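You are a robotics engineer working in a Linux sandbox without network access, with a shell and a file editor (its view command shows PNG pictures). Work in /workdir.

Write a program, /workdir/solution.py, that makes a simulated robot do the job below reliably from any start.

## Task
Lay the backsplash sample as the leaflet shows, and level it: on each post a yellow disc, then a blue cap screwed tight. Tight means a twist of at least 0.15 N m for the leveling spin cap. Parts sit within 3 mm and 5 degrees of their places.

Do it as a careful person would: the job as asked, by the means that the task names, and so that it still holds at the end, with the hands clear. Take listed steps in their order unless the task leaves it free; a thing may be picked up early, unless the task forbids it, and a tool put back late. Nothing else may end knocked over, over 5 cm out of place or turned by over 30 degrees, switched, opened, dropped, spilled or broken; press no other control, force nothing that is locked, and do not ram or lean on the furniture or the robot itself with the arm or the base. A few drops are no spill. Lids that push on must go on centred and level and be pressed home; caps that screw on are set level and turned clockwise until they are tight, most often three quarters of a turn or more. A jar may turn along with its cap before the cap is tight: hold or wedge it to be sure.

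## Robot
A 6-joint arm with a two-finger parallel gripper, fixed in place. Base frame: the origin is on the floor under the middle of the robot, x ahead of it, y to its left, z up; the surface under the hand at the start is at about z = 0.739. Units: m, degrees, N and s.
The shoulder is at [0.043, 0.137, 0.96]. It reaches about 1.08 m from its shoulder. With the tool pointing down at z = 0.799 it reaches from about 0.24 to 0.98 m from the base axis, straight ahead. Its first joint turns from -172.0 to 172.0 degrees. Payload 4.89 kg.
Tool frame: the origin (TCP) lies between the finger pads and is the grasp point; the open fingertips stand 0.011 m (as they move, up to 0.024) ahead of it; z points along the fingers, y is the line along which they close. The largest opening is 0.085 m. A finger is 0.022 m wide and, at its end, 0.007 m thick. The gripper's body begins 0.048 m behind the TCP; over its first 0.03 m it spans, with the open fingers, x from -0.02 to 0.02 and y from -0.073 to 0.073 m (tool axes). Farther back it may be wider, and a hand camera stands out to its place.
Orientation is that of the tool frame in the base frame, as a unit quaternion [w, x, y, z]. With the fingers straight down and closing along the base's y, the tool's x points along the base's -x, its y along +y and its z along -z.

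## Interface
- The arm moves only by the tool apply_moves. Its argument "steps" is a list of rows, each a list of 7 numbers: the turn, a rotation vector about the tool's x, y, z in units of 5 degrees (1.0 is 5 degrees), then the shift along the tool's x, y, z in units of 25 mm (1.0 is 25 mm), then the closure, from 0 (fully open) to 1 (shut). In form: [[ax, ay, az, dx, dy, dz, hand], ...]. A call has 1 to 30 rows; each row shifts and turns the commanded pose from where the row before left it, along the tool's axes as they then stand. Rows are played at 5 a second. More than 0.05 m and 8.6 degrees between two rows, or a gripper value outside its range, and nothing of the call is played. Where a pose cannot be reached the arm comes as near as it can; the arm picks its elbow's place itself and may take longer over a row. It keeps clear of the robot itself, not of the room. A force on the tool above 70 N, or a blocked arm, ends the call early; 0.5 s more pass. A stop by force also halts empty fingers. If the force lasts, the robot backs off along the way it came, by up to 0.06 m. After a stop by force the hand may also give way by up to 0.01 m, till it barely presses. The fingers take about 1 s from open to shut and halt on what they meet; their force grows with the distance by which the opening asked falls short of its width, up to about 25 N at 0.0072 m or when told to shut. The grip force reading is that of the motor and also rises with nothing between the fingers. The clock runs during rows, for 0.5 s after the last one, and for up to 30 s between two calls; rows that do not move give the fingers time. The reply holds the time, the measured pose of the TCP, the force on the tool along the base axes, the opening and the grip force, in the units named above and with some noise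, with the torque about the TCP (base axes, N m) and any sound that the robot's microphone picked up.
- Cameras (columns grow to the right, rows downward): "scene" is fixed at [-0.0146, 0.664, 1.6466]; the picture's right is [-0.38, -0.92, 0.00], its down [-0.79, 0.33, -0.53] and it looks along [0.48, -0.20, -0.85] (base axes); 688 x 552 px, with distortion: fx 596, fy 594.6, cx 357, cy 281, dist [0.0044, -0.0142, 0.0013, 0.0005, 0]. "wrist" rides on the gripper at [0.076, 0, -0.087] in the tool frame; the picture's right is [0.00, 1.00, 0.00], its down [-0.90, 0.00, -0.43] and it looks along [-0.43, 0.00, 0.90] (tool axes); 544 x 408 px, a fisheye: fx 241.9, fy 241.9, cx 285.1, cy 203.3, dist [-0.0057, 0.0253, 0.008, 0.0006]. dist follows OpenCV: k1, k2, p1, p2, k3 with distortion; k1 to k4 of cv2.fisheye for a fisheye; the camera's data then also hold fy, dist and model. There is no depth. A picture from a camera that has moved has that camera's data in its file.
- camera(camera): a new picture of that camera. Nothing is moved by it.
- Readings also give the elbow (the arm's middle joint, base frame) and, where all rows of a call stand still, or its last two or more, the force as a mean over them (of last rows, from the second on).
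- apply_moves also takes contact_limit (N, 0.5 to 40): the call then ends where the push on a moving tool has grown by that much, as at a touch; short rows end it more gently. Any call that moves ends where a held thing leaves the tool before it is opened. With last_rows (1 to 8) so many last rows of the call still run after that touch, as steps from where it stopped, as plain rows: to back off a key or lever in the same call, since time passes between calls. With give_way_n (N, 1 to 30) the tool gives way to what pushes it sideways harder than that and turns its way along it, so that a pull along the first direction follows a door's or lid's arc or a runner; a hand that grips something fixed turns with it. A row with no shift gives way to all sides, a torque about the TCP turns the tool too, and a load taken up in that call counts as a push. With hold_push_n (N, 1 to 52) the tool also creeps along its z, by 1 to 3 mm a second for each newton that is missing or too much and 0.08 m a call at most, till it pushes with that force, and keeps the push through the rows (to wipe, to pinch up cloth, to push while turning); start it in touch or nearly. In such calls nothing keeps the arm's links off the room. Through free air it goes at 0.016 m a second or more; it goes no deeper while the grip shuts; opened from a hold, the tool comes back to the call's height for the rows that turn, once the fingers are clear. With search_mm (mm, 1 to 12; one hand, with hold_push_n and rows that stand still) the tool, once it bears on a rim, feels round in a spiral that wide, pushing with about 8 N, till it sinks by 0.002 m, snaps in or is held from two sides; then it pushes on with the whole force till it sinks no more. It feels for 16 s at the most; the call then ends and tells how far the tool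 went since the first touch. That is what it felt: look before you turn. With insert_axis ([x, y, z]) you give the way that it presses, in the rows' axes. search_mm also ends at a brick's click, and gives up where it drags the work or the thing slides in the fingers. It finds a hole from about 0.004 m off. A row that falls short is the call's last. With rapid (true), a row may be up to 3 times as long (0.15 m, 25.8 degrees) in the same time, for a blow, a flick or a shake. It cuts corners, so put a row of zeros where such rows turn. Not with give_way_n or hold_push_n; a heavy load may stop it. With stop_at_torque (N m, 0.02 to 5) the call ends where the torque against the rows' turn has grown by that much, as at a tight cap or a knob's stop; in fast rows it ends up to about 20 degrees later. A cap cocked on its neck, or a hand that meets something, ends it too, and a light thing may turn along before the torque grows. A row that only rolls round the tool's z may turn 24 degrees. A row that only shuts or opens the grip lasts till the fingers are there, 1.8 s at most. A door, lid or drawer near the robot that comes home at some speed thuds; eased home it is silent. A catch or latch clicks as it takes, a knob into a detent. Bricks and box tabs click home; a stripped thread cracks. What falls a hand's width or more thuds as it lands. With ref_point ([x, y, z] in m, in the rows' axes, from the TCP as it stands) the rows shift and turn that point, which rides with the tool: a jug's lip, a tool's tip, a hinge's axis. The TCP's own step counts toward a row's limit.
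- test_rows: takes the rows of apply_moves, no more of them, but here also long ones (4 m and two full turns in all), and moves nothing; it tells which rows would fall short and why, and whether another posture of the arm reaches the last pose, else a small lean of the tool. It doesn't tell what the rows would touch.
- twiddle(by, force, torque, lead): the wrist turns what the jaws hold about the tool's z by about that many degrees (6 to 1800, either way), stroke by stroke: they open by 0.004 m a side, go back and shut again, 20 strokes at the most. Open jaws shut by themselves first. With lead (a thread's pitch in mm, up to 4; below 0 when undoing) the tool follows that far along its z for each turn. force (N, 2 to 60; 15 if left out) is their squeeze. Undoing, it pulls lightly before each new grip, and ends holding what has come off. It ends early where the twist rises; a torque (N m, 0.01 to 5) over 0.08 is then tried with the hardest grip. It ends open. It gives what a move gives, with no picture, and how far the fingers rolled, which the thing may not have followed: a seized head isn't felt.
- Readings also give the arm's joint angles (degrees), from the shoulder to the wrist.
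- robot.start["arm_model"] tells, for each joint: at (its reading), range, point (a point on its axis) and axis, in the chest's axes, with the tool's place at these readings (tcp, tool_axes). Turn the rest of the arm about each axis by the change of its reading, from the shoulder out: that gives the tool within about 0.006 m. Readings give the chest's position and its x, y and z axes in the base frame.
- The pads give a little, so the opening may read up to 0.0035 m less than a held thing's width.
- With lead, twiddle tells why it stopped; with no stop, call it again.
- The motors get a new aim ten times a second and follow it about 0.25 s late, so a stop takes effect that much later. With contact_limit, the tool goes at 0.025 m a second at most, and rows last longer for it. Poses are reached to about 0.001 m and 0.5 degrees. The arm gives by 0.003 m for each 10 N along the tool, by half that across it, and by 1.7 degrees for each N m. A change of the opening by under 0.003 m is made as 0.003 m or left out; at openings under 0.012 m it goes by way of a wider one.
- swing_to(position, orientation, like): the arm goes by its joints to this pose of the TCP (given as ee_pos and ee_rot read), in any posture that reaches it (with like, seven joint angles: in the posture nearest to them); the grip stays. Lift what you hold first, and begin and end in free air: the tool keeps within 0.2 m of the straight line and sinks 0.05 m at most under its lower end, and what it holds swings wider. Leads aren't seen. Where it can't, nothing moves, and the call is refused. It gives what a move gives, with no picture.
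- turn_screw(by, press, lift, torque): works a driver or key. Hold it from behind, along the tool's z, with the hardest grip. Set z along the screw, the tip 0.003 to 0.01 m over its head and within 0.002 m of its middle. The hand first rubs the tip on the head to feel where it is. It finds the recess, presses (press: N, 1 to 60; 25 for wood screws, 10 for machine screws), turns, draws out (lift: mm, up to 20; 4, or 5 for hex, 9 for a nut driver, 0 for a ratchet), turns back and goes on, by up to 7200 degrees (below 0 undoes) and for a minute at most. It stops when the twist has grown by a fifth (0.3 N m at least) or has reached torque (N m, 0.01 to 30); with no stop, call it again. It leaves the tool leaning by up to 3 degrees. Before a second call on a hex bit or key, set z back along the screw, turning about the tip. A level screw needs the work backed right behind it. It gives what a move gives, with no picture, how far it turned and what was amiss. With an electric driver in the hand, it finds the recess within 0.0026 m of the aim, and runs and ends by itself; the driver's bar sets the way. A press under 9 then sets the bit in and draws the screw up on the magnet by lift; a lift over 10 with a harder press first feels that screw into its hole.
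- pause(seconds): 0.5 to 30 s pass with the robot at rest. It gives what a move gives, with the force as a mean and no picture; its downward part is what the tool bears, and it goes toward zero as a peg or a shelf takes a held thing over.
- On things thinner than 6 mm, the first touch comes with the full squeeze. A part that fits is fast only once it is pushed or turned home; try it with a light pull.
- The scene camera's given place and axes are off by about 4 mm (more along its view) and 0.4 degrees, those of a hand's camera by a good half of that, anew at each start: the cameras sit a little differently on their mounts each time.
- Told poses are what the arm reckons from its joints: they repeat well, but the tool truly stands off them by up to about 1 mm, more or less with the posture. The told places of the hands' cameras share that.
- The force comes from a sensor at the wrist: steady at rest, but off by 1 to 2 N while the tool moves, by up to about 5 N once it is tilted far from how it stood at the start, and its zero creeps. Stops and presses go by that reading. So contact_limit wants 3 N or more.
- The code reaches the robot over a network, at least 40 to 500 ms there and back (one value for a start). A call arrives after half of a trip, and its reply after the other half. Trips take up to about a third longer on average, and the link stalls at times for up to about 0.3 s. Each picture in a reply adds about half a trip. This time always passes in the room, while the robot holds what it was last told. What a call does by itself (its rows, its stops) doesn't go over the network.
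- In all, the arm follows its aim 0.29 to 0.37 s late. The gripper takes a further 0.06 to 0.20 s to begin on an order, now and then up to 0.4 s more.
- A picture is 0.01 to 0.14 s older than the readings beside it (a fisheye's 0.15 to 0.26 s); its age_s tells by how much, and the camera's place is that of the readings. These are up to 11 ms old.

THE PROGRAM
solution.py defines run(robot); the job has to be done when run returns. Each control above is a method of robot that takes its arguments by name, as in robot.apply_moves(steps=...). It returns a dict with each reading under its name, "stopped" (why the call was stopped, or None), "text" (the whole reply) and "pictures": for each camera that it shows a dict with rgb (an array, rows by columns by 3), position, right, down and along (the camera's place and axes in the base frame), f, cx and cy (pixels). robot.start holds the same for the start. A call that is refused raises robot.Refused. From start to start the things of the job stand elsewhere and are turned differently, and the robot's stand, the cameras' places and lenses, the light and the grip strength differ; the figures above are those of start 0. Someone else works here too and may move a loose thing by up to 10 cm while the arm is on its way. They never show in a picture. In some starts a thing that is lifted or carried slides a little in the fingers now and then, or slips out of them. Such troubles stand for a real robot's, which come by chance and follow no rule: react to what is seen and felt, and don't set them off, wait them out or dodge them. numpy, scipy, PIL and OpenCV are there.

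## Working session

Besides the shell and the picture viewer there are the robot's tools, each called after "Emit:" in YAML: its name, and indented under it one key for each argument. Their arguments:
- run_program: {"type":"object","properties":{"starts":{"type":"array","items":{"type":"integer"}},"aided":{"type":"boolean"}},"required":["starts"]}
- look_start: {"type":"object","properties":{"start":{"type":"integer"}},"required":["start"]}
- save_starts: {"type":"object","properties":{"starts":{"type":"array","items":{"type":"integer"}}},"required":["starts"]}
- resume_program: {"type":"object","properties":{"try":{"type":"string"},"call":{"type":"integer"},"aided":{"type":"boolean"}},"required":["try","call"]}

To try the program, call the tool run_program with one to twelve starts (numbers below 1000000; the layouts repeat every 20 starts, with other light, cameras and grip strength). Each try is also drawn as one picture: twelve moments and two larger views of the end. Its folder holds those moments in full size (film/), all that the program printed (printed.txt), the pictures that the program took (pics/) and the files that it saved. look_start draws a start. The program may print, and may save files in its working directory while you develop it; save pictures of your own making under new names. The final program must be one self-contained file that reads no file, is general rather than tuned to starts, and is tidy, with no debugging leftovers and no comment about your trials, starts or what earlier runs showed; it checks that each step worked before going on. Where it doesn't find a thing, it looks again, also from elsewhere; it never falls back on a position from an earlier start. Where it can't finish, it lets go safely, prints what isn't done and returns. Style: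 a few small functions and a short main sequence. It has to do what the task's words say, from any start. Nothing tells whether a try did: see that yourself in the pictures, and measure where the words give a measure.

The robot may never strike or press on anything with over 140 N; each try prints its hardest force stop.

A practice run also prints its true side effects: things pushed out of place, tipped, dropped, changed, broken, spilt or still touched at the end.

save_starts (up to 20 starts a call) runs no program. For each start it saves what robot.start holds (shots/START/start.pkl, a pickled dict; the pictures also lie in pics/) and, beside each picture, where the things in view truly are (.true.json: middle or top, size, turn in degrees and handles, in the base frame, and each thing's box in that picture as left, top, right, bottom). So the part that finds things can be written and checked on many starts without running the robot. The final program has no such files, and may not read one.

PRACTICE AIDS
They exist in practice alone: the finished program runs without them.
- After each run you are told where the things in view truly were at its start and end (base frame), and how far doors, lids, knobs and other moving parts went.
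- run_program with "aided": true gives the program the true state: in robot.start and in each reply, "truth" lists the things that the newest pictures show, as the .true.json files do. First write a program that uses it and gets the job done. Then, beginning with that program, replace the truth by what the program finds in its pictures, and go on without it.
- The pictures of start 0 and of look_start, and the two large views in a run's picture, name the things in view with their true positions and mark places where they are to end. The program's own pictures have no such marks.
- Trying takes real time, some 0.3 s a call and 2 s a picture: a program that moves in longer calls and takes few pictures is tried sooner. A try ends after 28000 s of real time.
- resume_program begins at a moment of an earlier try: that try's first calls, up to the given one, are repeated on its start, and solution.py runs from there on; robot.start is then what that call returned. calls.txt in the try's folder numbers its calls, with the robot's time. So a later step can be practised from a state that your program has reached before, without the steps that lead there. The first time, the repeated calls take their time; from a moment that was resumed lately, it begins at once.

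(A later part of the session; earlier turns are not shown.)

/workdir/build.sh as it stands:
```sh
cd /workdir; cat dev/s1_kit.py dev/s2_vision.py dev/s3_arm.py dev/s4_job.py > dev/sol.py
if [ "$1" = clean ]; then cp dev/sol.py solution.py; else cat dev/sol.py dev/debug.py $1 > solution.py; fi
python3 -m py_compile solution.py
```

```bash
cd /workdir && cat dev/s3_arm.py; cat tmp/ev5.py
```

```text
# ---------------------------------------------------------------- the arm

SHOULDER = np.array([0.06, 0.0, 0.96])
WIDEST = 0.085


def posture(tools):
    """First joint, last joint and stretch of the arm for tool poses."""
    x, y, z, tcp = np.moveaxis(tools[..., :3, :], -1, 0)
    wrist = tcp - 0.242 * z - SHOULDER
    first = (np.arctan2(wrist[..., 1], wrist[..., 0])
             - np.arcsin(np.minimum(0.127 / norm(wrist[..., :2], axis=-1), 1)))
    aside = np.stack([-np.sin(first), np.cos(first), 0 * first], -1)
    outward = unit(np.cross(z, aside))
    last = np.arctan2(np.sum(outward * y, -1), -np.sum(outward * x, -1))
    return np.degrees(first), np.degrees(last), norm(wrist - 0.1 * outward - 0.127 * aside, axis=-1)


def reachable(tools, spare=0.0):
    _, last, stretch = posture(tools)
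    return (np.abs(last) < 170 - 500 * spare) & (0.13 + spare < stretch) & (stretch < 0.81 - spare)


def within_reach(tool):
    """A tool pose, drawn toward the robot as far as the arm's length demands."""
    while posture(tool)[2] > 0.812:
        tool = shift(*-0.002 * unit(tool[:2, 3] - SHOULDER[:2])) @ tool
    return tool


def path(start, end, step):
    """Poses along a straight move that turns the way the last joint allows."""
    def split(pose):
        x, y, z, w = Rotation.from_matrix((pose @ DOWN)[:3, :3]).as_quat()
        spin = np.degrees(2 * np.arctan2(z, w))
        first, last, _ = posture(pose)
        spin += 360 * np.round((first - last - spin) / 360)
        return np.r_[pose[:3, 3], rotvec(pose @ DOWN @ turn(z=-spin)), spin]

    a, b = split(start), split(end)
    count = max(1, norm((b - a)[:3]) / step, (norm((b - a)[3:6]) + abs(b[6] - a[6])) / 8)
    return [nudge(v) @ turn(z=v[6]) @ DOWN for v in np.linspace(a, b, int(np.ceil(count)) + 1)[1:]]


class Arm:
    """Checked moves in the base frame, and pictures from the hand."""

    def __init__(self, robot):
        self.robot, self.reading = robot, robot.start
        self.aim, self.closure = self.pose, max(0.0, 1 - self.opening / WIDEST)
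        self.errors, self.balance = np.zeros(8), 1.0
        self.held = None  # the pose of the part in the fingers, in the tool's frame

    @property
    def pose(self):
        pose = shift(*self.reading["ee_pos"])
        pose[:3, :3] = Rotation.from_quat(np.roll(self.reading["ee_rot"], -1)).as_matrix()
        return pose

    @property
    def opening(self):
        return self.reading["opening"]

    def call(self, rows, **options):
        """Play rows; returns why the robot stopped short, if it did."""
        self.reading = self.robot.apply_moves(steps=rows, **options)
        self.aim, stopped = self.pose, self.reading["stopped"]
        empty = self.opening < (1 - self.closure) * WIDEST + 0.003
        if self.held is not None and (empty or "left the tool" in (stopped or "")):
            self.held = None
            self.grip(self.opening + 0.01)
            raise Trouble("a part slipped out of the fingers")
        return stopped

    def play(self, targets, step, **options):
        """Go through the targets; returns why the robot stopped short, if it did."""
        poses = [self.aim]
        for target in targets:
            if not reachable(target, -0.005):
                raise Trouble("a place is out of reach")
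            poses += path(poses[-1], target, step) + [target]
        changes = [inv(a) @ b for a, b in zip(poses, poses[1:])]
        rows = [np.r_[rotvec(c) / 5, c[:3, 3] / 0.025, self.closure].tolist() for c in changes]
        for first in range(0, len(rows), 30):
            if stopped := self.call(rows[first:first + 30], **options):
                return stopped
        self.aim = targets[-1]
        return None

    def move(self, *targets, step=0.04):
        """Move through free air."""
        stopped = self.play(targets, step)
        miss = inv(self.aim) @ self.pose
        if stopped or norm(miss[:3, 3]) > 0.006 or norm(rotvec(miss)) > 3:
            self.aim = self.pose
            raise Trouble(stopped or "the arm fell short of its aim")
        self.aim = self.aim @ nudge(0.6 * np.r_[miss[:3, 3], rotvec(miss)])

    def settle(self, target, step=0.01, within=0.0005):
        """Move, then take out what the joints' friction has left over."""
        for _ in range(4):
            self.move(target, step=step)
            if norm((self.pose - target)[:3, 3] * [1, 1, 0.3]) < within:
                break

    def feel(self, *targets, force=6, step=0.002):
        """Move gently; True if the hand touched something on the way."""
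        stopped = self.play(targets, step, contact_limit=force)
        if stopped and "force" not in stopped:
            raise Trouble(stopped)
        return bool(stopped)

    def rise(self, height):
        """Go up to a height, and inward as far as the reach demands."""
        if height > self.aim[2, 3] + 0.002:
            self.move(within_reach(shift(z=height - self.aim[2, 3]) @ self.aim), step=0.02)

    def roll(self, angles, pitch=0.0, **options):
        """Roll clockwise row by row, following a thread down; True if it stopped short."""
        rows, owed = [], 0.0
        for angle in angles:
            owed += pitch * angle / 360
            descent = owed if abs(angle) < 8 and owed > 0.0004 else 0.0  # longer rows may only roll
            rows.append([0, 0, angle / 5, 0, 0, descent / 0.025, self.closure])
            owed -= descent
        return bool(self.call(rows, **options))

    def spread(self, opening):
        """Have the fingers go to an opening during the next move."""
        self.closure = float(np.clip(1 - opening / WIDEST, 0, 1))

    def grip(self, opening, at=None):
        self.spread(opening)
        self.play([self.aim if at is None else at] * 2, 1)

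    def release(self, by, at=None):
        self.held = None
        self.grip(self.opening + by, at)

    def look(self):
        picture = self.robot.camera(camera="wrist")["pictures"]["wrist"]
        return View(picture, self.pose, self.opening, self.errors, self.balance)


def bearing(pose):
    """Direction in degrees from the shoulder to a pose."""
    x, y, _ = pose[:3, 3] - SHOULDER
    return np.degrees(np.arctan2(y, x))


def viewpoint(spot, height):
    """A tool pose from which the hand camera looks down on a spot, or as near as it gets."""
    tool = shift(*spot[:3, 3]) @ turn(z=bearing(spot)) @ shift(0.04, 0, height) @ DOWN
    while posture(tool)[2] > 0.8:
        tool = tool @ shift(x=0.005, z=-0.0005) @ turn(y=-1)
    return tool


from common import *
import sol,os
from collections import defaultdict
from multiprocessing import Pool
def one(n):
    r=Run(n); out=[]; j=Job.__new__(Job); j.board=r.B; f0=sol.fit_loose; got=[]
    def f(v,k,g): s=f0(v,k,g); got.append(s._replace(pose=s.pose@UPTURNED) if k is FOOT else s); return s
    sol.fit_loose=f
    for i,m in enumerate(r.meta):
        w=m['where'].split('/')[-1]
        if w not in('look_at','approach') or not m['truth'] or (n in('13.1','14.16','14.24') and i>90): continue
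        v=r.view(i)
        for kind in ([KINDS[m['kind']]] if m['kind'] else KINDS.values()):
            if kind.name not in os.environ.get('K',kind.name): continue
            T=[t for t in m['truth'] if t['name']==N[kind.name]]; mid=lambda p:apply(p,np.array([0,0,-kind.size[2]/2]))
            j.placed=[(k,r.B@p) for k,p,_ in LEAFLET[:m.get('done',17)] if 'done' in m or k is kind and any(norm(t['centre']-mid(r.B@p))<.003 for t in T)]
            got.clear(); j.loose(v,kind,v.tool,.7); G=[s for s in got if j.may_be_loose(kind,s.pose)]
            for t in T:
                P=shift(*t['centre'])
                if apart(P,v.tool)<(.04 if w=='approach' else .17) and j.may_be_loose(kind,P) and v.shows(v.pixels(P[None,:3,3]))[0]:
                    out.append((kind.name,'true',w,'%s:%d'%(n,i),max([s.quality for s in G if norm(mid(s.pose)-t['centre'])<.02]+[0]),(inv(r.B)@P)[:3,3]*1000,t['tilt']))
            for s in G:
                if s.quality>.5 and not any(norm(mid(s.pose)-t['centre'])<.035 for t in T): out.append((kind.name,'false',w,'%s:%d'%(n,i),s.quality,(inv(r.B)@s.pose)[:3,3]*1000,tilt(s.pose)))
    sol.fit_loose=f0
    return out
if __name__=='__main__':
    with Pool(2) as p: R=[x for o in p.map(one,sys.argv[1:],1) for x in o]
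    for k in KINDS:
        T=sorted([x for x in R if x[:2]==(k,'true')],key=lambda x:x[4]); F=sorted([x for x in R if x[:2]==(k,'false') and not(k=='cap' and x[4]>.8)],key=lambda x:-x[4])
        if T: print(k,len(T),'mean %.2f'%np.mean([x[4] for x in T]),'low',' '.join('%s=%.2f'%(x[3],x[4]) for x in T[:8] if x[4]<.75),'| false %d'%sum(x[4]>.6 for x in F),' '.join('%s=%.2f@%d,%d,%d/%d'%(x[3],x[4],*x[5],x[6]) for x in F[:3]))
```

```bash
cd /workdir && cat dev/s4_job.py
```

```text
# ---------------------------------------------------------------- finding the board

def glimpse_board(arm, source, table):
    """A view from above the board and its pose there, led by a view from farther off."""
    score, rough = match_board(source, table, 0.75)
    if score < 0.2:
        raise Trouble("nothing looks like the board")
    above = [rough @ turn(z=spin) @ shift(0.02, 0, 0.2) @ DOWN for spin in (0, 180)]
    arm.move(max(above, key=lambda tool: posture(tool)[1]))
    view = arm.look()
    found = sight_board(view, rough)
    if found.quality < 0.3:
        raise Trouble("the board is not where it seemed to be")
    return view, found.pose


def measure_board(arm, view, board):
    """The board's exact pose; views from all round also calibrate the hand camera."""
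    views = [view]
    for x, y, spin, lean in ((0.09, 0, 0, 0), (0.03, 0, 0, 25), (-0.03, 0, 0, 0), (-0.05, 0.04, 90, 0),
                             (0.05, -0.02, 90, -28), (-0.05, 0, 180, 0)):
        arm.move(board @ shift(x, y, 0.085) @ turn(z=spin) @ DOWN @ turn(y=lean))
        arm.robot.pause(seconds=0.5)
        views.append(arm.look())
    found = fit_board(views, board)
    if found.quality < 0.5:
        raise Trouble("the views of the board disagree")
    arm.errors, arm.balance = view.errors, white_balance(view, found.pose)
    return found.pose


def find_board(arm):
    """The board's pose, sought with either camera and from several sides."""
    table = shift(0.45, 0, SHOULDER[2] - 0.195)
    height = arm.pose[2, 3] - table[2, 3]
    for way in (0, 40, 70, 20, -20, -50, 0):
        scene = View(arm.robot.camera(camera="scene")["pictures"]["scene"])
        for source in (scene, arm.look()):
            try:
                return measure_board(arm, *glimpse_board(arm, source, table))
            except Trouble as trouble:
                print(f"Looking again: {trouble}")
        arm.move(viewpoint(turn(z=way) @ table, height))
    raise Trouble("the board is not to be seen")


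# ---------------------------------------------------------------- finding the parts

CLEAR = 0.082  # height of the TCP over the board at which fingers and parts clear the posts
LEAFLET_FOOT = 0.225  # the leaflet's stand rises beyond this y of the board
LOOKOUTS = [(-0.33, 0.02), (0.35, 0), (0, 0), (-0.17, 0.1), (0.17, 0.1), (-0.38, 0.16), (0.38, 0.18),
            (0.38, -0.15), (0.12, -0.2), (-0.12, -0.2), (-0.35, -0.13), (-0.5, 0), (0.52, 0)]


class Job:
    """What is known about the work: the board, the parts in place and the loose ones last seen."""

    def __init__(self, arm, board):
        self.arm, self.board = arm, board
        self.placed, self.leads = [], {kind.name: [] for kind in KINDS}
        self.rests = [board @ shift(x, -0.23) for x in (0.22, -0.02)]  # on the table, the freer one first
        for x, y in LOOKOUTS[:2]:
            with suppress(Trouble):  # what is missed now is searched for when its turn comes
                self.survey(board @ shift(x, y))

    def survey(self, spot):
        view = self.look_at(spot)
        for kind in KINDS:
            self.leads[kind.name] += self.loose(view, kind, spot, 0.75)

    def height(self, pose):
        return pose[2, 3] - self.board[2, 3]

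    def clear_out(self):
        self.arm.rise(self.board[2, 3] + CLEAR)

    def look_at(self, spot):
        """A view from above a spot, with the hand open and well off the leaflet."""
        x, y = (inv(self.board) @ spot)[:2, 3]
        self.clear_out()
        self.arm.spread(WIDEST)
        self.arm.move(viewpoint(self.board @ shift(x, min(y, LEAFLET_FOOT - 0.03)), 0.17))
        return self.arm.look()

    def may_be_loose(self, kind, pose):
        x, y, z = (inv(self.board) @ pose)[:3, 3]
        return (abs(x) < 0.65 and -0.42 < y < LEAFLET_FOOT + np.clip(abs(x - 0.02) - 0.22, 0.01, 0.12)
                and -0.035 < z < 0.065
                and all(apart(pose, place) > 0.012 for other, place in self.placed if other is kind))

    def sunken(self, kind, pose):
        """Whether a pose would put a part well into the board or the table."""
        x, y, z = apply(inv(self.board) @ pose, np.vstack(kind.solids)).T
        return np.any(z < np.where((np.abs(x) < 0.15) & (np.abs(y) < 0.09), -0.012, -0.042))

    def loose(self, view, kind, spot, least, hints=()):
        """The loose parts of a kind that a view shows with some least quality, nearest to a spot first."""
        level = shift(*spot[:2, 3], self.board[2, 3] + 0.003)
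        guesses = [pose for pose in likely_poses(view, kind, level)
                   if self.may_be_loose(kind, pose) and apart(pose, view.pose) < 1.4 * self.height(view.pose)]
        parts = []
        for guess in [*hints, *guesses[:12]]:
            if all(apart(guess, part) > 0.015 for part in parts):
                quality, pose = fit_loose(view, kind, guess)
                new = all(apart(pose, part) > 0.015 for part in parts)
                if quality > least and new and self.may_be_loose(kind, pose) and not self.sunken(kind, pose):
                    parts.append(pose)
        if kind is LINER:
            feet = [hint @ UPTURNED for hint in hints if tilt(hint) > 135]
            parts += [foot @ UPTURNED for foot in self.loose(view, FOOT, spot, least + 0.1, feet)]
        return sorted(parts, key=lambda part: apart(part, spot))

    def search(self, kind, place, failed, attempt):
        """Look for a part that is not among the leads: near its place, under the hand, or else all round."""
        def fresh(view, spot, least):
            return [part for part in self.loose(view, kind, spot, least)
                    if all(apart(part, lead) > 0.018 for lead in leads)
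                    and sum(apart(part, tool) < 0.05 for tool in failed) < (4 if leads else 12)]

        leads, anew = self.leads[kind.name], turn(z=137 * attempt)
        hand = shift(*self.arm.pose[:3, 3])
        nearby = [hand @ anew @ shift(x) for x in (0, -0.08, 0.08)]
        nearby.insert(3 if attempt % 3 else 0, place @ anew @ shift(0.03))
        all_round = [self.board @ shift(x, y) @ anew @ shift(0.03) for x, y in LOOKOUTS]
        for spots in [nearby] if leads else [nearby, all_round]:
            looks = []
            for spot in spots:
                looks.append((self.look_at(spot), spot))
                if parts := fresh(*looks[-1], 0.7):
                    return parts
            for look in looks:
                if parts := [part for part in fresh(*look, 0.55) if not leads or apart(part, self.board) < 0.17]:
                    return parts[:1]
        return []


# ---------------------------------------------------------------- taking parts up

def hover_over(tool):
    return shift(z=0.03) @ tool @ shift(z=-0.02)


def lowest_tip(tool, opening):
    corners = product((-0.011, 0.011), (-opening / 2 - 0.007, opening / 2 + 0.007), [fingertips(opening)])
    return apply(tool, np.array(list(corners)))[:, 2].min()


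def as_held(kind, part, tool):
    """A part's pose in the tool's frame once the pads have squared and centred it."""
    x, y, _ = (inv(part) @ tool)[:3, 1]
    spin = np.degrees(np.arctan2(-x, y))
    part = part @ turn(z=spin if kind.hole else 180 * np.round(spin / 180))
    face, (_, width, _) = upper_face(kind, part)
    held, pads = inv(tool) @ part, shift(z=fingertips(width) - kind.bite / 2)
    held = pads @ turn(x=-np.degrees(np.arcsin((held @ face)[1, 2]))) @ inv(pads) @ held
    return shift(y=-(held @ face)[1, 3]) @ held


def choose_grasp(job, kind, part, others, failed):
    """The most upright tool pose on a part that is in reach, relative to the part."""
    face, (_, width, height) = upper_face(kind, part)
    bite, rolls = kind.bite, range(-28, 29, 4)
    if kind is LINER and tilt(part) > 135 and any(apart(part, rest) < 0.06 for rest in job.rests):
        bite, rolls = 0.007, [-17]  # pinched askew, so that the hand can roll it off its back
    angles = np.array(list(product(range(0, 360, 15 if kind.hole else 180), range(-180, 180, 4), rolls)))
    grasps = np.tile(np.eye(4), (len(angles), 1, 1))
    grasps[:, :3, :3] = Rotation.from_euler("ZYX", angles + [0, 180, 0], degrees=True).as_matrix()
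    pivot = min(bite, height) / 2 + 0.001
    along = 0 if kind.hole else kind.size[0] * (0, 0, 0.14, -0.14, 0.27, -0.27)[len(failed) % 6]
    grasps = face @ shift(along, 0, -pivot) @ grasps @ shift(z=bite - pivot - fingertips(width))
    tools = part @ grasps
    camera_up, fingers_askew = np.degrees(np.arcsin(np.clip(tools[:, 2, :2].T, -1, 1)))
    lean = np.degrees(np.arccos(np.clip(-tools[:, 2, 2], -1, 1)))
    usable = (reachable(tools, 0.004) & reachable(hover_over(tools), 0.004)
              & (lean < 50) & (camera_up > -22))
    _, last, stretch = posture(hover_over(tools))
    cost = (np.abs(angles[:, 1]) + 3 * np.abs(angles[:, 2]) + 0.6 * lean + np.abs(fingers_askew)
            + 0.02 * np.abs(last - 30) + 500 * np.maximum(0.2 - stretch, 0))
    for other in others if kind.hole else []:
        x, y, _ = np.abs((inv(tools) @ other)[:, :3, 3].T)
        cost += 1500 * np.clip(np.minimum(0.035 - x, width / 2 + 0.05 - y), 0, 0.02)
    for tool in failed:
        cost += 15 * (tools[:, :3, 1] @ tool[:3, 1]) ** 8
    if not usable.any():
        raise Trouble(f"a {kind.name} lies out of reach")
    return grasps[np.argmin(np.where(usable, cost, np.inf))]


def second_look(arm, view, kind, part):
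    """A part's pose from one more view; a single one leaves its height, slope and way up in doubt."""
    arm.move(shift(*-0.05 * unit(arm.aim[:2, 3] - SHOULDER[:2]), 0.02) @ arm.aim)
    views, best = [view, arm.look()], Sighting(0.51, part)
    flange = shift(*(part @ shift(z=-0.02))[:3, 3])
    either_way = [flange @ turn(y=way) @ shift(z=0.02) for way in (0, 180) if kind is CAP]
    for guess, leeway in product([part] + either_way, (FLAT, FREE)):
        found = fit_part(views, kind, guess, leeway)
        best = found if found.quality > best.quality + 0.04 else best
    return best.pose


def approach(job, kind, failed, wary):
    """Hover over a loose part until a close look confirms it; returns it and the tool's pose on it."""
    arm, leads = job.arm, job.leads[kind.name]
    if not leads:
        raise Trouble(f"no loose {kind.name} is to be seen")
    part, others = leads.pop(0), leads
    hover = None
    for _ in range(6):
        tool = part @ choose_grasp(job, kind, part, others, [t for t in failed if apart(t, part) < 0.06])
        if hover is not None and norm((hover - hover_over(tool))[:3, 3]) < (0.015 if wary else 0.008):
            return part, tool
        hover = hover_over(tool)
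        job.clear_out()
        arm.spread(max(kind.size[1] + 0.014, 0.046))
        arm.move(within_reach(shift(z=max(0, CLEAR - job.height(hover))) @ hover), hover)
        view = arm.look()
        parts = job.loose(view, kind, part, 0.6, hints=[part])
        if not parts:
            break
        part, *others = parts
        if wary := wary or tilt(part) > 1:
            part = second_look(arm, view, kind, part)
    failed.append(tool)
    raise Trouble(f"a {kind.name} is not where it was seen")


def work_free(arm, kind, tool):
    """Shove a tile to either side with the fingertips on its top, to make room for the fingers."""
    arm.move(tool @ shift(z=-0.025), step=0.01)
    arm.grip(kind.size[1] - 0.02)
    if arm.feel(tool):
        for y, z in ((0, 0.0015), (0.016, 0), (-0.032, 0), (0.016, 0)):
            arm.feel(arm.aim @ shift(0, y, z), force=12)


def pick(job, kind, part, tool):
    """Take up a loose part, and note in the arm how it is held."""
    arm = job.arm
    _, (_, width, height) = upper_face(kind, part)
    arm.spread(width + (0.018 if kind is CAP else 0.012))
    arm.move(hover_over(tool))
    arm.settle(tool @ shift(z=-kind.bite - 0.006), within=0.0007)
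    swing = shift(z=fingertips(width) - fingertips(arm.opening))
    if arm.feel(tool @ swing, step=0.004):
        planned, tool = tool, arm.pose @ inv(swing) @ shift(z=-0.0004)
        if norm((tool - planned)[:3, 3]) > kind.bite - min(height / 3, 0.005):
            if not kind.hole:
                work_free(arm, kind, planned)
            raise Trouble(f"something is in the fingers' way at a {kind.name}")
    arm.move(tool)
    arm.grip(width - 0.013)  # the full squeeze, yet the tips cannot swing far down if the part slips
    if not -0.004 < arm.opening - width < (0.011 if kind is CAP else 0.003):
        arm.grip(width + 0.015)
        raise Trouble(f"the fingers missed a {kind.name}")
    arm.held = as_held(kind, part, arm.pose)
    job.rests.sort(key=lambda rest: apart(rest, part) > 0.08)
    job.clear_out()
    look_in_hand(arm, kind)


def look_in_hand(arm, kind):
    """See where a held part sits in the fingers now; it may have slid or swung."""
    view, grip = arm.look(), shift(z=fingertips(arm.opening) - 0.004)
    found = best_fit(view, kind, [arm.pose @ arm.held], STILL)
    if found.quality < 0.8:
        slips = [shift(), shift(z=0.005)] + [slip for sign in (1, -1) for slip in (
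            shift(x=sign * 0.007), turn(y=sign * 12), shift(x=sign * 0.015), turn(y=sign * 28))]
        slid = best_fit(view, kind, [arm.pose @ grip @ slip @ inv(grip) @ arm.held for slip in slips], SLID)
        found = slid if slid.quality > found.quality + 0.1 else found
    if found.quality < 0.4:
        raise Trouble(f"the {kind.name} is not in the fingers as it should be")
    arm.held = inv(arm.pose) @ found.pose


def set_aside(job, kind):
    """Stand a held part on the table before the board; a toppled liner is rolled onto its next face."""
    arm = job.arm
    face, _ = upper_face(kind, DOWN @ arm.held)
    x, _, z = (arm.held @ face)[:3, 2]
    roll = 0 if tilt(face) < 45 else -51 if arm.held[1, 2] > 0.7 else 51
    lean = DOWN @ turn(x=roll) @ turn(y=np.clip(np.degrees(np.arctan2(x, -z)), -25, 45))
    spins = (90, 270) if roll else (0, 180)
    tool = max((job.rests[0] @ shift(z=CLEAR) @ turn(z=spin) @ lean for spin in spins),
               key=lambda tool: reachable(tool, 0.01) * posture(tool)[2])
    job.clear_out()
    arm.move(shift(z=0.02) @ tool)
    body = np.vstack(kind.solids) if kind.hole else slab(*kind.size)
    drop = min(apply(tool @ arm.held, body)[:, 2].min(), lowest_tip(tool, arm.opening)) - job.board[2, 3]
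    arm.move(shift(z=-drop) @ tool)
    arm.feel(shift(z=-drop - 0.04) @ tool, force=4 if roll else 5)
    job.rests.reverse()
    if roll:  # the liner leans on the lower finger, which is drawn out level from under it
        arm.release(0.004, arm.pose)
        arm.move(shift(*-0.04 * tool[:2, 2], 0.002) @ arm.aim, step=0.003)
    else:
        arm.release(0.02, shift(z=0.001) @ arm.pose)
        arm.move(arm.aim @ shift(z=-0.03), step=0.01)


# ---------------------------------------------------------------- putting parts in place

def lay_tile(job, kind, place, sidestep):
    """Lower a tile past the posts and let it go just over its pocket's floor."""
    arm = job.arm
    pivot = shift(*(place - job.board)[:3, 3]) @ job.board
    for _ in range(3):
        beside = pivot @ sidestep @ inv(pivot) @ place @ inv(arm.held)
        arm.move(shift(z=max(POST_TOP + 0.008, CLEAR - job.height(beside))) @ beside)
        touched = arm.feel(shift(z=0.019) @ beside, step=0.004)
        if not touched:
            look_in_hand(arm, kind)
            tool = place @ inv(arm.held)
            lift = max(0.001, job.board[2, 3] + TILE_TOP + 0.0003 - lowest_tip(tool, arm.opening))
            arm.settle(shift(z=kind.size[2] + 0.003) @ tool, step=0.003)
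            arm.feel(shift(z=lift) @ tool)
            if (arm.pose - tool)[2, 3] < lift + 0.003:
                arm.release(0.007)
                return place
        job.clear_out()
        look_in_hand(arm, kind)
    raise Trouble(f"a {kind.name} would not go into its pocket")


def press_tile(job, kind, part, place):
    """Feel that a tile lies on the floor; one that rides on a rib is dragged home and rubbed about."""
    arm = job.arm
    opening = kind.size[1] - 0.02
    home = place @ DOWN @ shift(z=-fingertips(opening))
    start = shift(*(part - place)[:3, 3]) @ home @ turn(z=-skew(part, place))
    arm.rise(start[2, 3] + 0.016)
    arm.spread(opening)
    arm.move(shift(z=(arm.aim - start)[2, 3]) @ start, shift(z=0.016) @ start)
    for radius in (0.001, 0.0025, None):
        arm.feel(shift(z=(home - arm.aim)[2, 3] - 0.003) @ arm.aim)
        proud = (arm.pose - home)[2, 3]
        if abs(proud) < 0.0014:
            return
        if not radius or not 0 < proud < 0.016:
            raise Trouble(f"a {kind.name} does not lie flat in its pocket")
        pressed = shift(z=proud - 0.0015) @ home
        circle = [pressed @ shift(*point) for point in rings(2 * radius, 0)[::4]]
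        arm.feel(shift(z=-0.0015) @ arm.pose, pressed, *circle, pressed, force=15)
        arm.move(shift(z=0.005) @ pressed)


def thread(job, kind, place):
    """Slip a disc or a cap over its post, as far down as it goes; returns where it was let go."""
    arm = job.arm
    over = POST_TOP - job.height(place) + kind.size[2]
    tool = place @ inv(arm.held)
    arm.move(shift(z=max(over + 0.012, CLEAR - job.height(tool))) @ tool)
    for dx, dy in ((0, 0), (0, 0), (0.0015, 0), (-0.0015, 0), (0, 0.001), (0, -0.001)):
        look_in_hand(arm, kind)
        tool = place @ shift(dx, dy) @ inv(arm.held)
        lift = max(0.001, job.board[2, 3] + TILE_TOP + 0.001 - lowest_tip(tool, arm.opening))
        arm.settle(shift(z=over + 0.004) @ tool)
        arm.feel(shift(z=lift) @ tool, force=5)
        if (arm.pose - tool)[2, 3] < over - 0.007:
            part = arm.pose @ arm.held
            arm.release(0.01)
            return part
        arm.rise(tool[2, 3] + over + 0.012)
    raise Trouble(f"a {kind.name} would not go over its post")


def check_disc(job, place):
    """See that a disc lies round its post."""
    job.clear_out()
    quality, disc = best_fit(job.arm.look(), DISC, [place], FLAT)
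    if quality < 0.25 or apart(disc, place) > 0.006:
        raise Trouble("a disc is not on its post")


def tighten(job, cap, place):
    """Screw a cap down its post in long strokes, and end in small steps that measure the twist."""
    arm = job.arm
    home = place @ DOWN @ shift(z=CAP.bite - fingertips(CAP.size[1]))
    proud, seated = (cap - place)[2, 3], False
    for _ in range(9):
        arm.roll([(-166 - posture(arm.pose)[1]) / 15] * 15)
        arm.settle(shift(z=proud) @ home @ turn(z=-166 - posture(home)[1]))
        arm.grip(0)
        if abs(arm.opening - CAP.size[1]) > 0.004:
            break
        if proud > 0.005 and not seated:
            seated = arm.roll([23.9, 23.9, 7] * 6, THREAD_PITCH, stop_at_torque=0.12)
        else:
            seated = any(arm.roll([5] * 30, THREAD_PITCH, stop_at_torque=0.1) for _ in range(2))
        tight = seated and any(not arm.roll([2, 0, 0]) and arm.reading["ft_torque"][2] >= TIGHT
                               for _ in range(12))
        proud = (arm.pose - home)[2, 3]
        if tight and proud > 0.004:
            break
        arm.release(0.011)
        if tight:
            return
    arm.grip(0.045)
    raise Trouble("a cap would not screw down")


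# ---------------------------------------------------------------- the job

def bring(job, kind, place, sidestep, failed, wary):
    """Take a loose part to its place, unless one has fallen there; returns where it lies."""
    part, tool = approach(job, kind, failed, wary)
    failed.append(tool)
    there = apart(part, place) < 0.005 if kind.hole else apart(part, place) < 0.015 and abs(skew(part, place)) < 9
    if there and tilt(part) < 15 and len(failed) % 3:
        return part
    pick(job, kind, part, tool)
    failed.pop()
    if tilt(job.arm.held @ DOWN) > (20 if kind is DISC else 6):
        raise Trouble(f"a {kind.name} needs a straighter grip")
    return thread(job, kind, place) if kind.hole else lay_tile(job, kind, place, sidestep)


def fit(job, kind, place, sidestep):
    """Get one part into its place, starting over when something goes wrong."""
    failed, leads = [], job.leads[kind.name]
    leads.sort(key=lambda lead: apart(lead, place))
    for attempt in range(18):
        try:
            if attempt or not leads:
                leads[:0] = sorted(job.search(kind, place, failed, attempt), key=lambda lead: apart(lead, place))
            part = bring(job, kind, place, sidestep, failed, wary=attempt > 0)
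            if kind is CAP:
                tighten(job, part, place)
            elif kind is DISC:
                check_disc(job, place)
            else:
                press_tile(job, kind, part, place)
            job.placed.append((kind, place))
            return
        except Trouble as trouble:
            print(f"Trying again: {trouble}")
            empty_hand(job, kind)
    raise Trouble(f"a {kind.name} could not be put in its place")


def empty_hand(job, kind):
    """Put down whatever is still in the fingers."""
    for _ in range(3):
        if job.arm.held is not None:
            with suppress(Trouble):
                set_aside(job, kind)
    if job.arm.held is not None:
        job.arm.feel(shift(z=-0.15) @ job.arm.pose)
        job.arm.release(0.01)


def run(robot):
    arm, job = Arm(robot), None
    try:
        job = Job(arm, find_board(arm))
        for kind, place, sidestep in LEAFLET:
            fit(job, kind, job.board @ place, sidestep)
        print("The sample is laid and its caps are tight.")
    except (Trouble, robot.Refused) as trouble:
        left = [kind.name for kind, _, _ in LEAFLET[len(job.placed) if job else 0:]]
        print(f"Stopped: {trouble}. Not in place: {', '.join(left)}.")
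    with suppress(Trouble, robot.Refused):
        arm.release(0.01)
        arm.rise(arm.pose[2, 3] + 0.15)
```

```bash
cd /workdir && diff bak/clean_v4.py dev/sol.py; cd tmp; time K=disc timeout 560 python3 ev5.py 22.41 22.39 22.31 22.32 22.35 22.36 20.10 20.13 20.14 20.15
```

```text
15a16
> from scipy.signal import fftconvolve
452c453
<              "yellow": (g - b > 0.15) & (g - b > 1.5 * (r - g)) & ~green,
---
>              "yellow": (g - b > 0.04) & (g - b > 0.9 * (r - g)) & ~green,
475a477
>         sure = leeway.held or kind is DISC and found.quality > 0.8  # a sheen may give a disc the look of wood
477c479
<                 and (leeway.held or stands_out(view, kind, found.pose))):
---
>                 and (sure or stands_out(view, kind, found.pose))):
514a517,529
> def roundness(view, kind, around, step):
>     """For each spot of a level frame, how well edges of any colour trace a rim and a hole round it."""
>     edges = 0
>     for channel in range(3):
>         flat, valid, _ = view.from_above(view.rgb[..., channel], around, 0.3, step)
>         dy, dx = np.gradient(gaussian_filter(flat, 0.7)) * valid
>         edges = edges + (dx + 1j * dy) ** 2
>     spokes = np.add.outer(1j * np.arange(-14, 15), np.arange(-14, 15))
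>     circles = [np.exp(-(np.abs(spokes) - size / 2 / step) ** 2) for size in (kind.size[0], kind.hole)]
>     return np.min([fftconvolve(edges / (np.abs(edges) + 20), circle * np.exp(-2j * np.angle(spokes)), "same").real
>                    / circle.sum() for circle in circles], 0)
> 
> 
532a548,549
>     if kind is DISC:
>         score = np.maximum(score, roundness(view, kind, around, step))
disc 115 mean 0.94 low 22.31:97=0.30 20.13:104=0.30 | false 0 22.41:93=0.59@-432,71,6/6 22.41:104=0.51@-146,221,-4/34 20.13:8=0.50@-515,-16,-21/4
real	1m24.269s
user	2m29.554s
sys	0m2.470s
```

```bash
cd /workdir && sh build.sh clean && cp solution.py bak/clean_v5.py && mkdir -p bak/dev_029 && cp dev/*.py bak/dev_029/ && wc -l solution.py && grep -n "open(\|pickle\|truth" solution.py
```

```text
1174 solution.py
```

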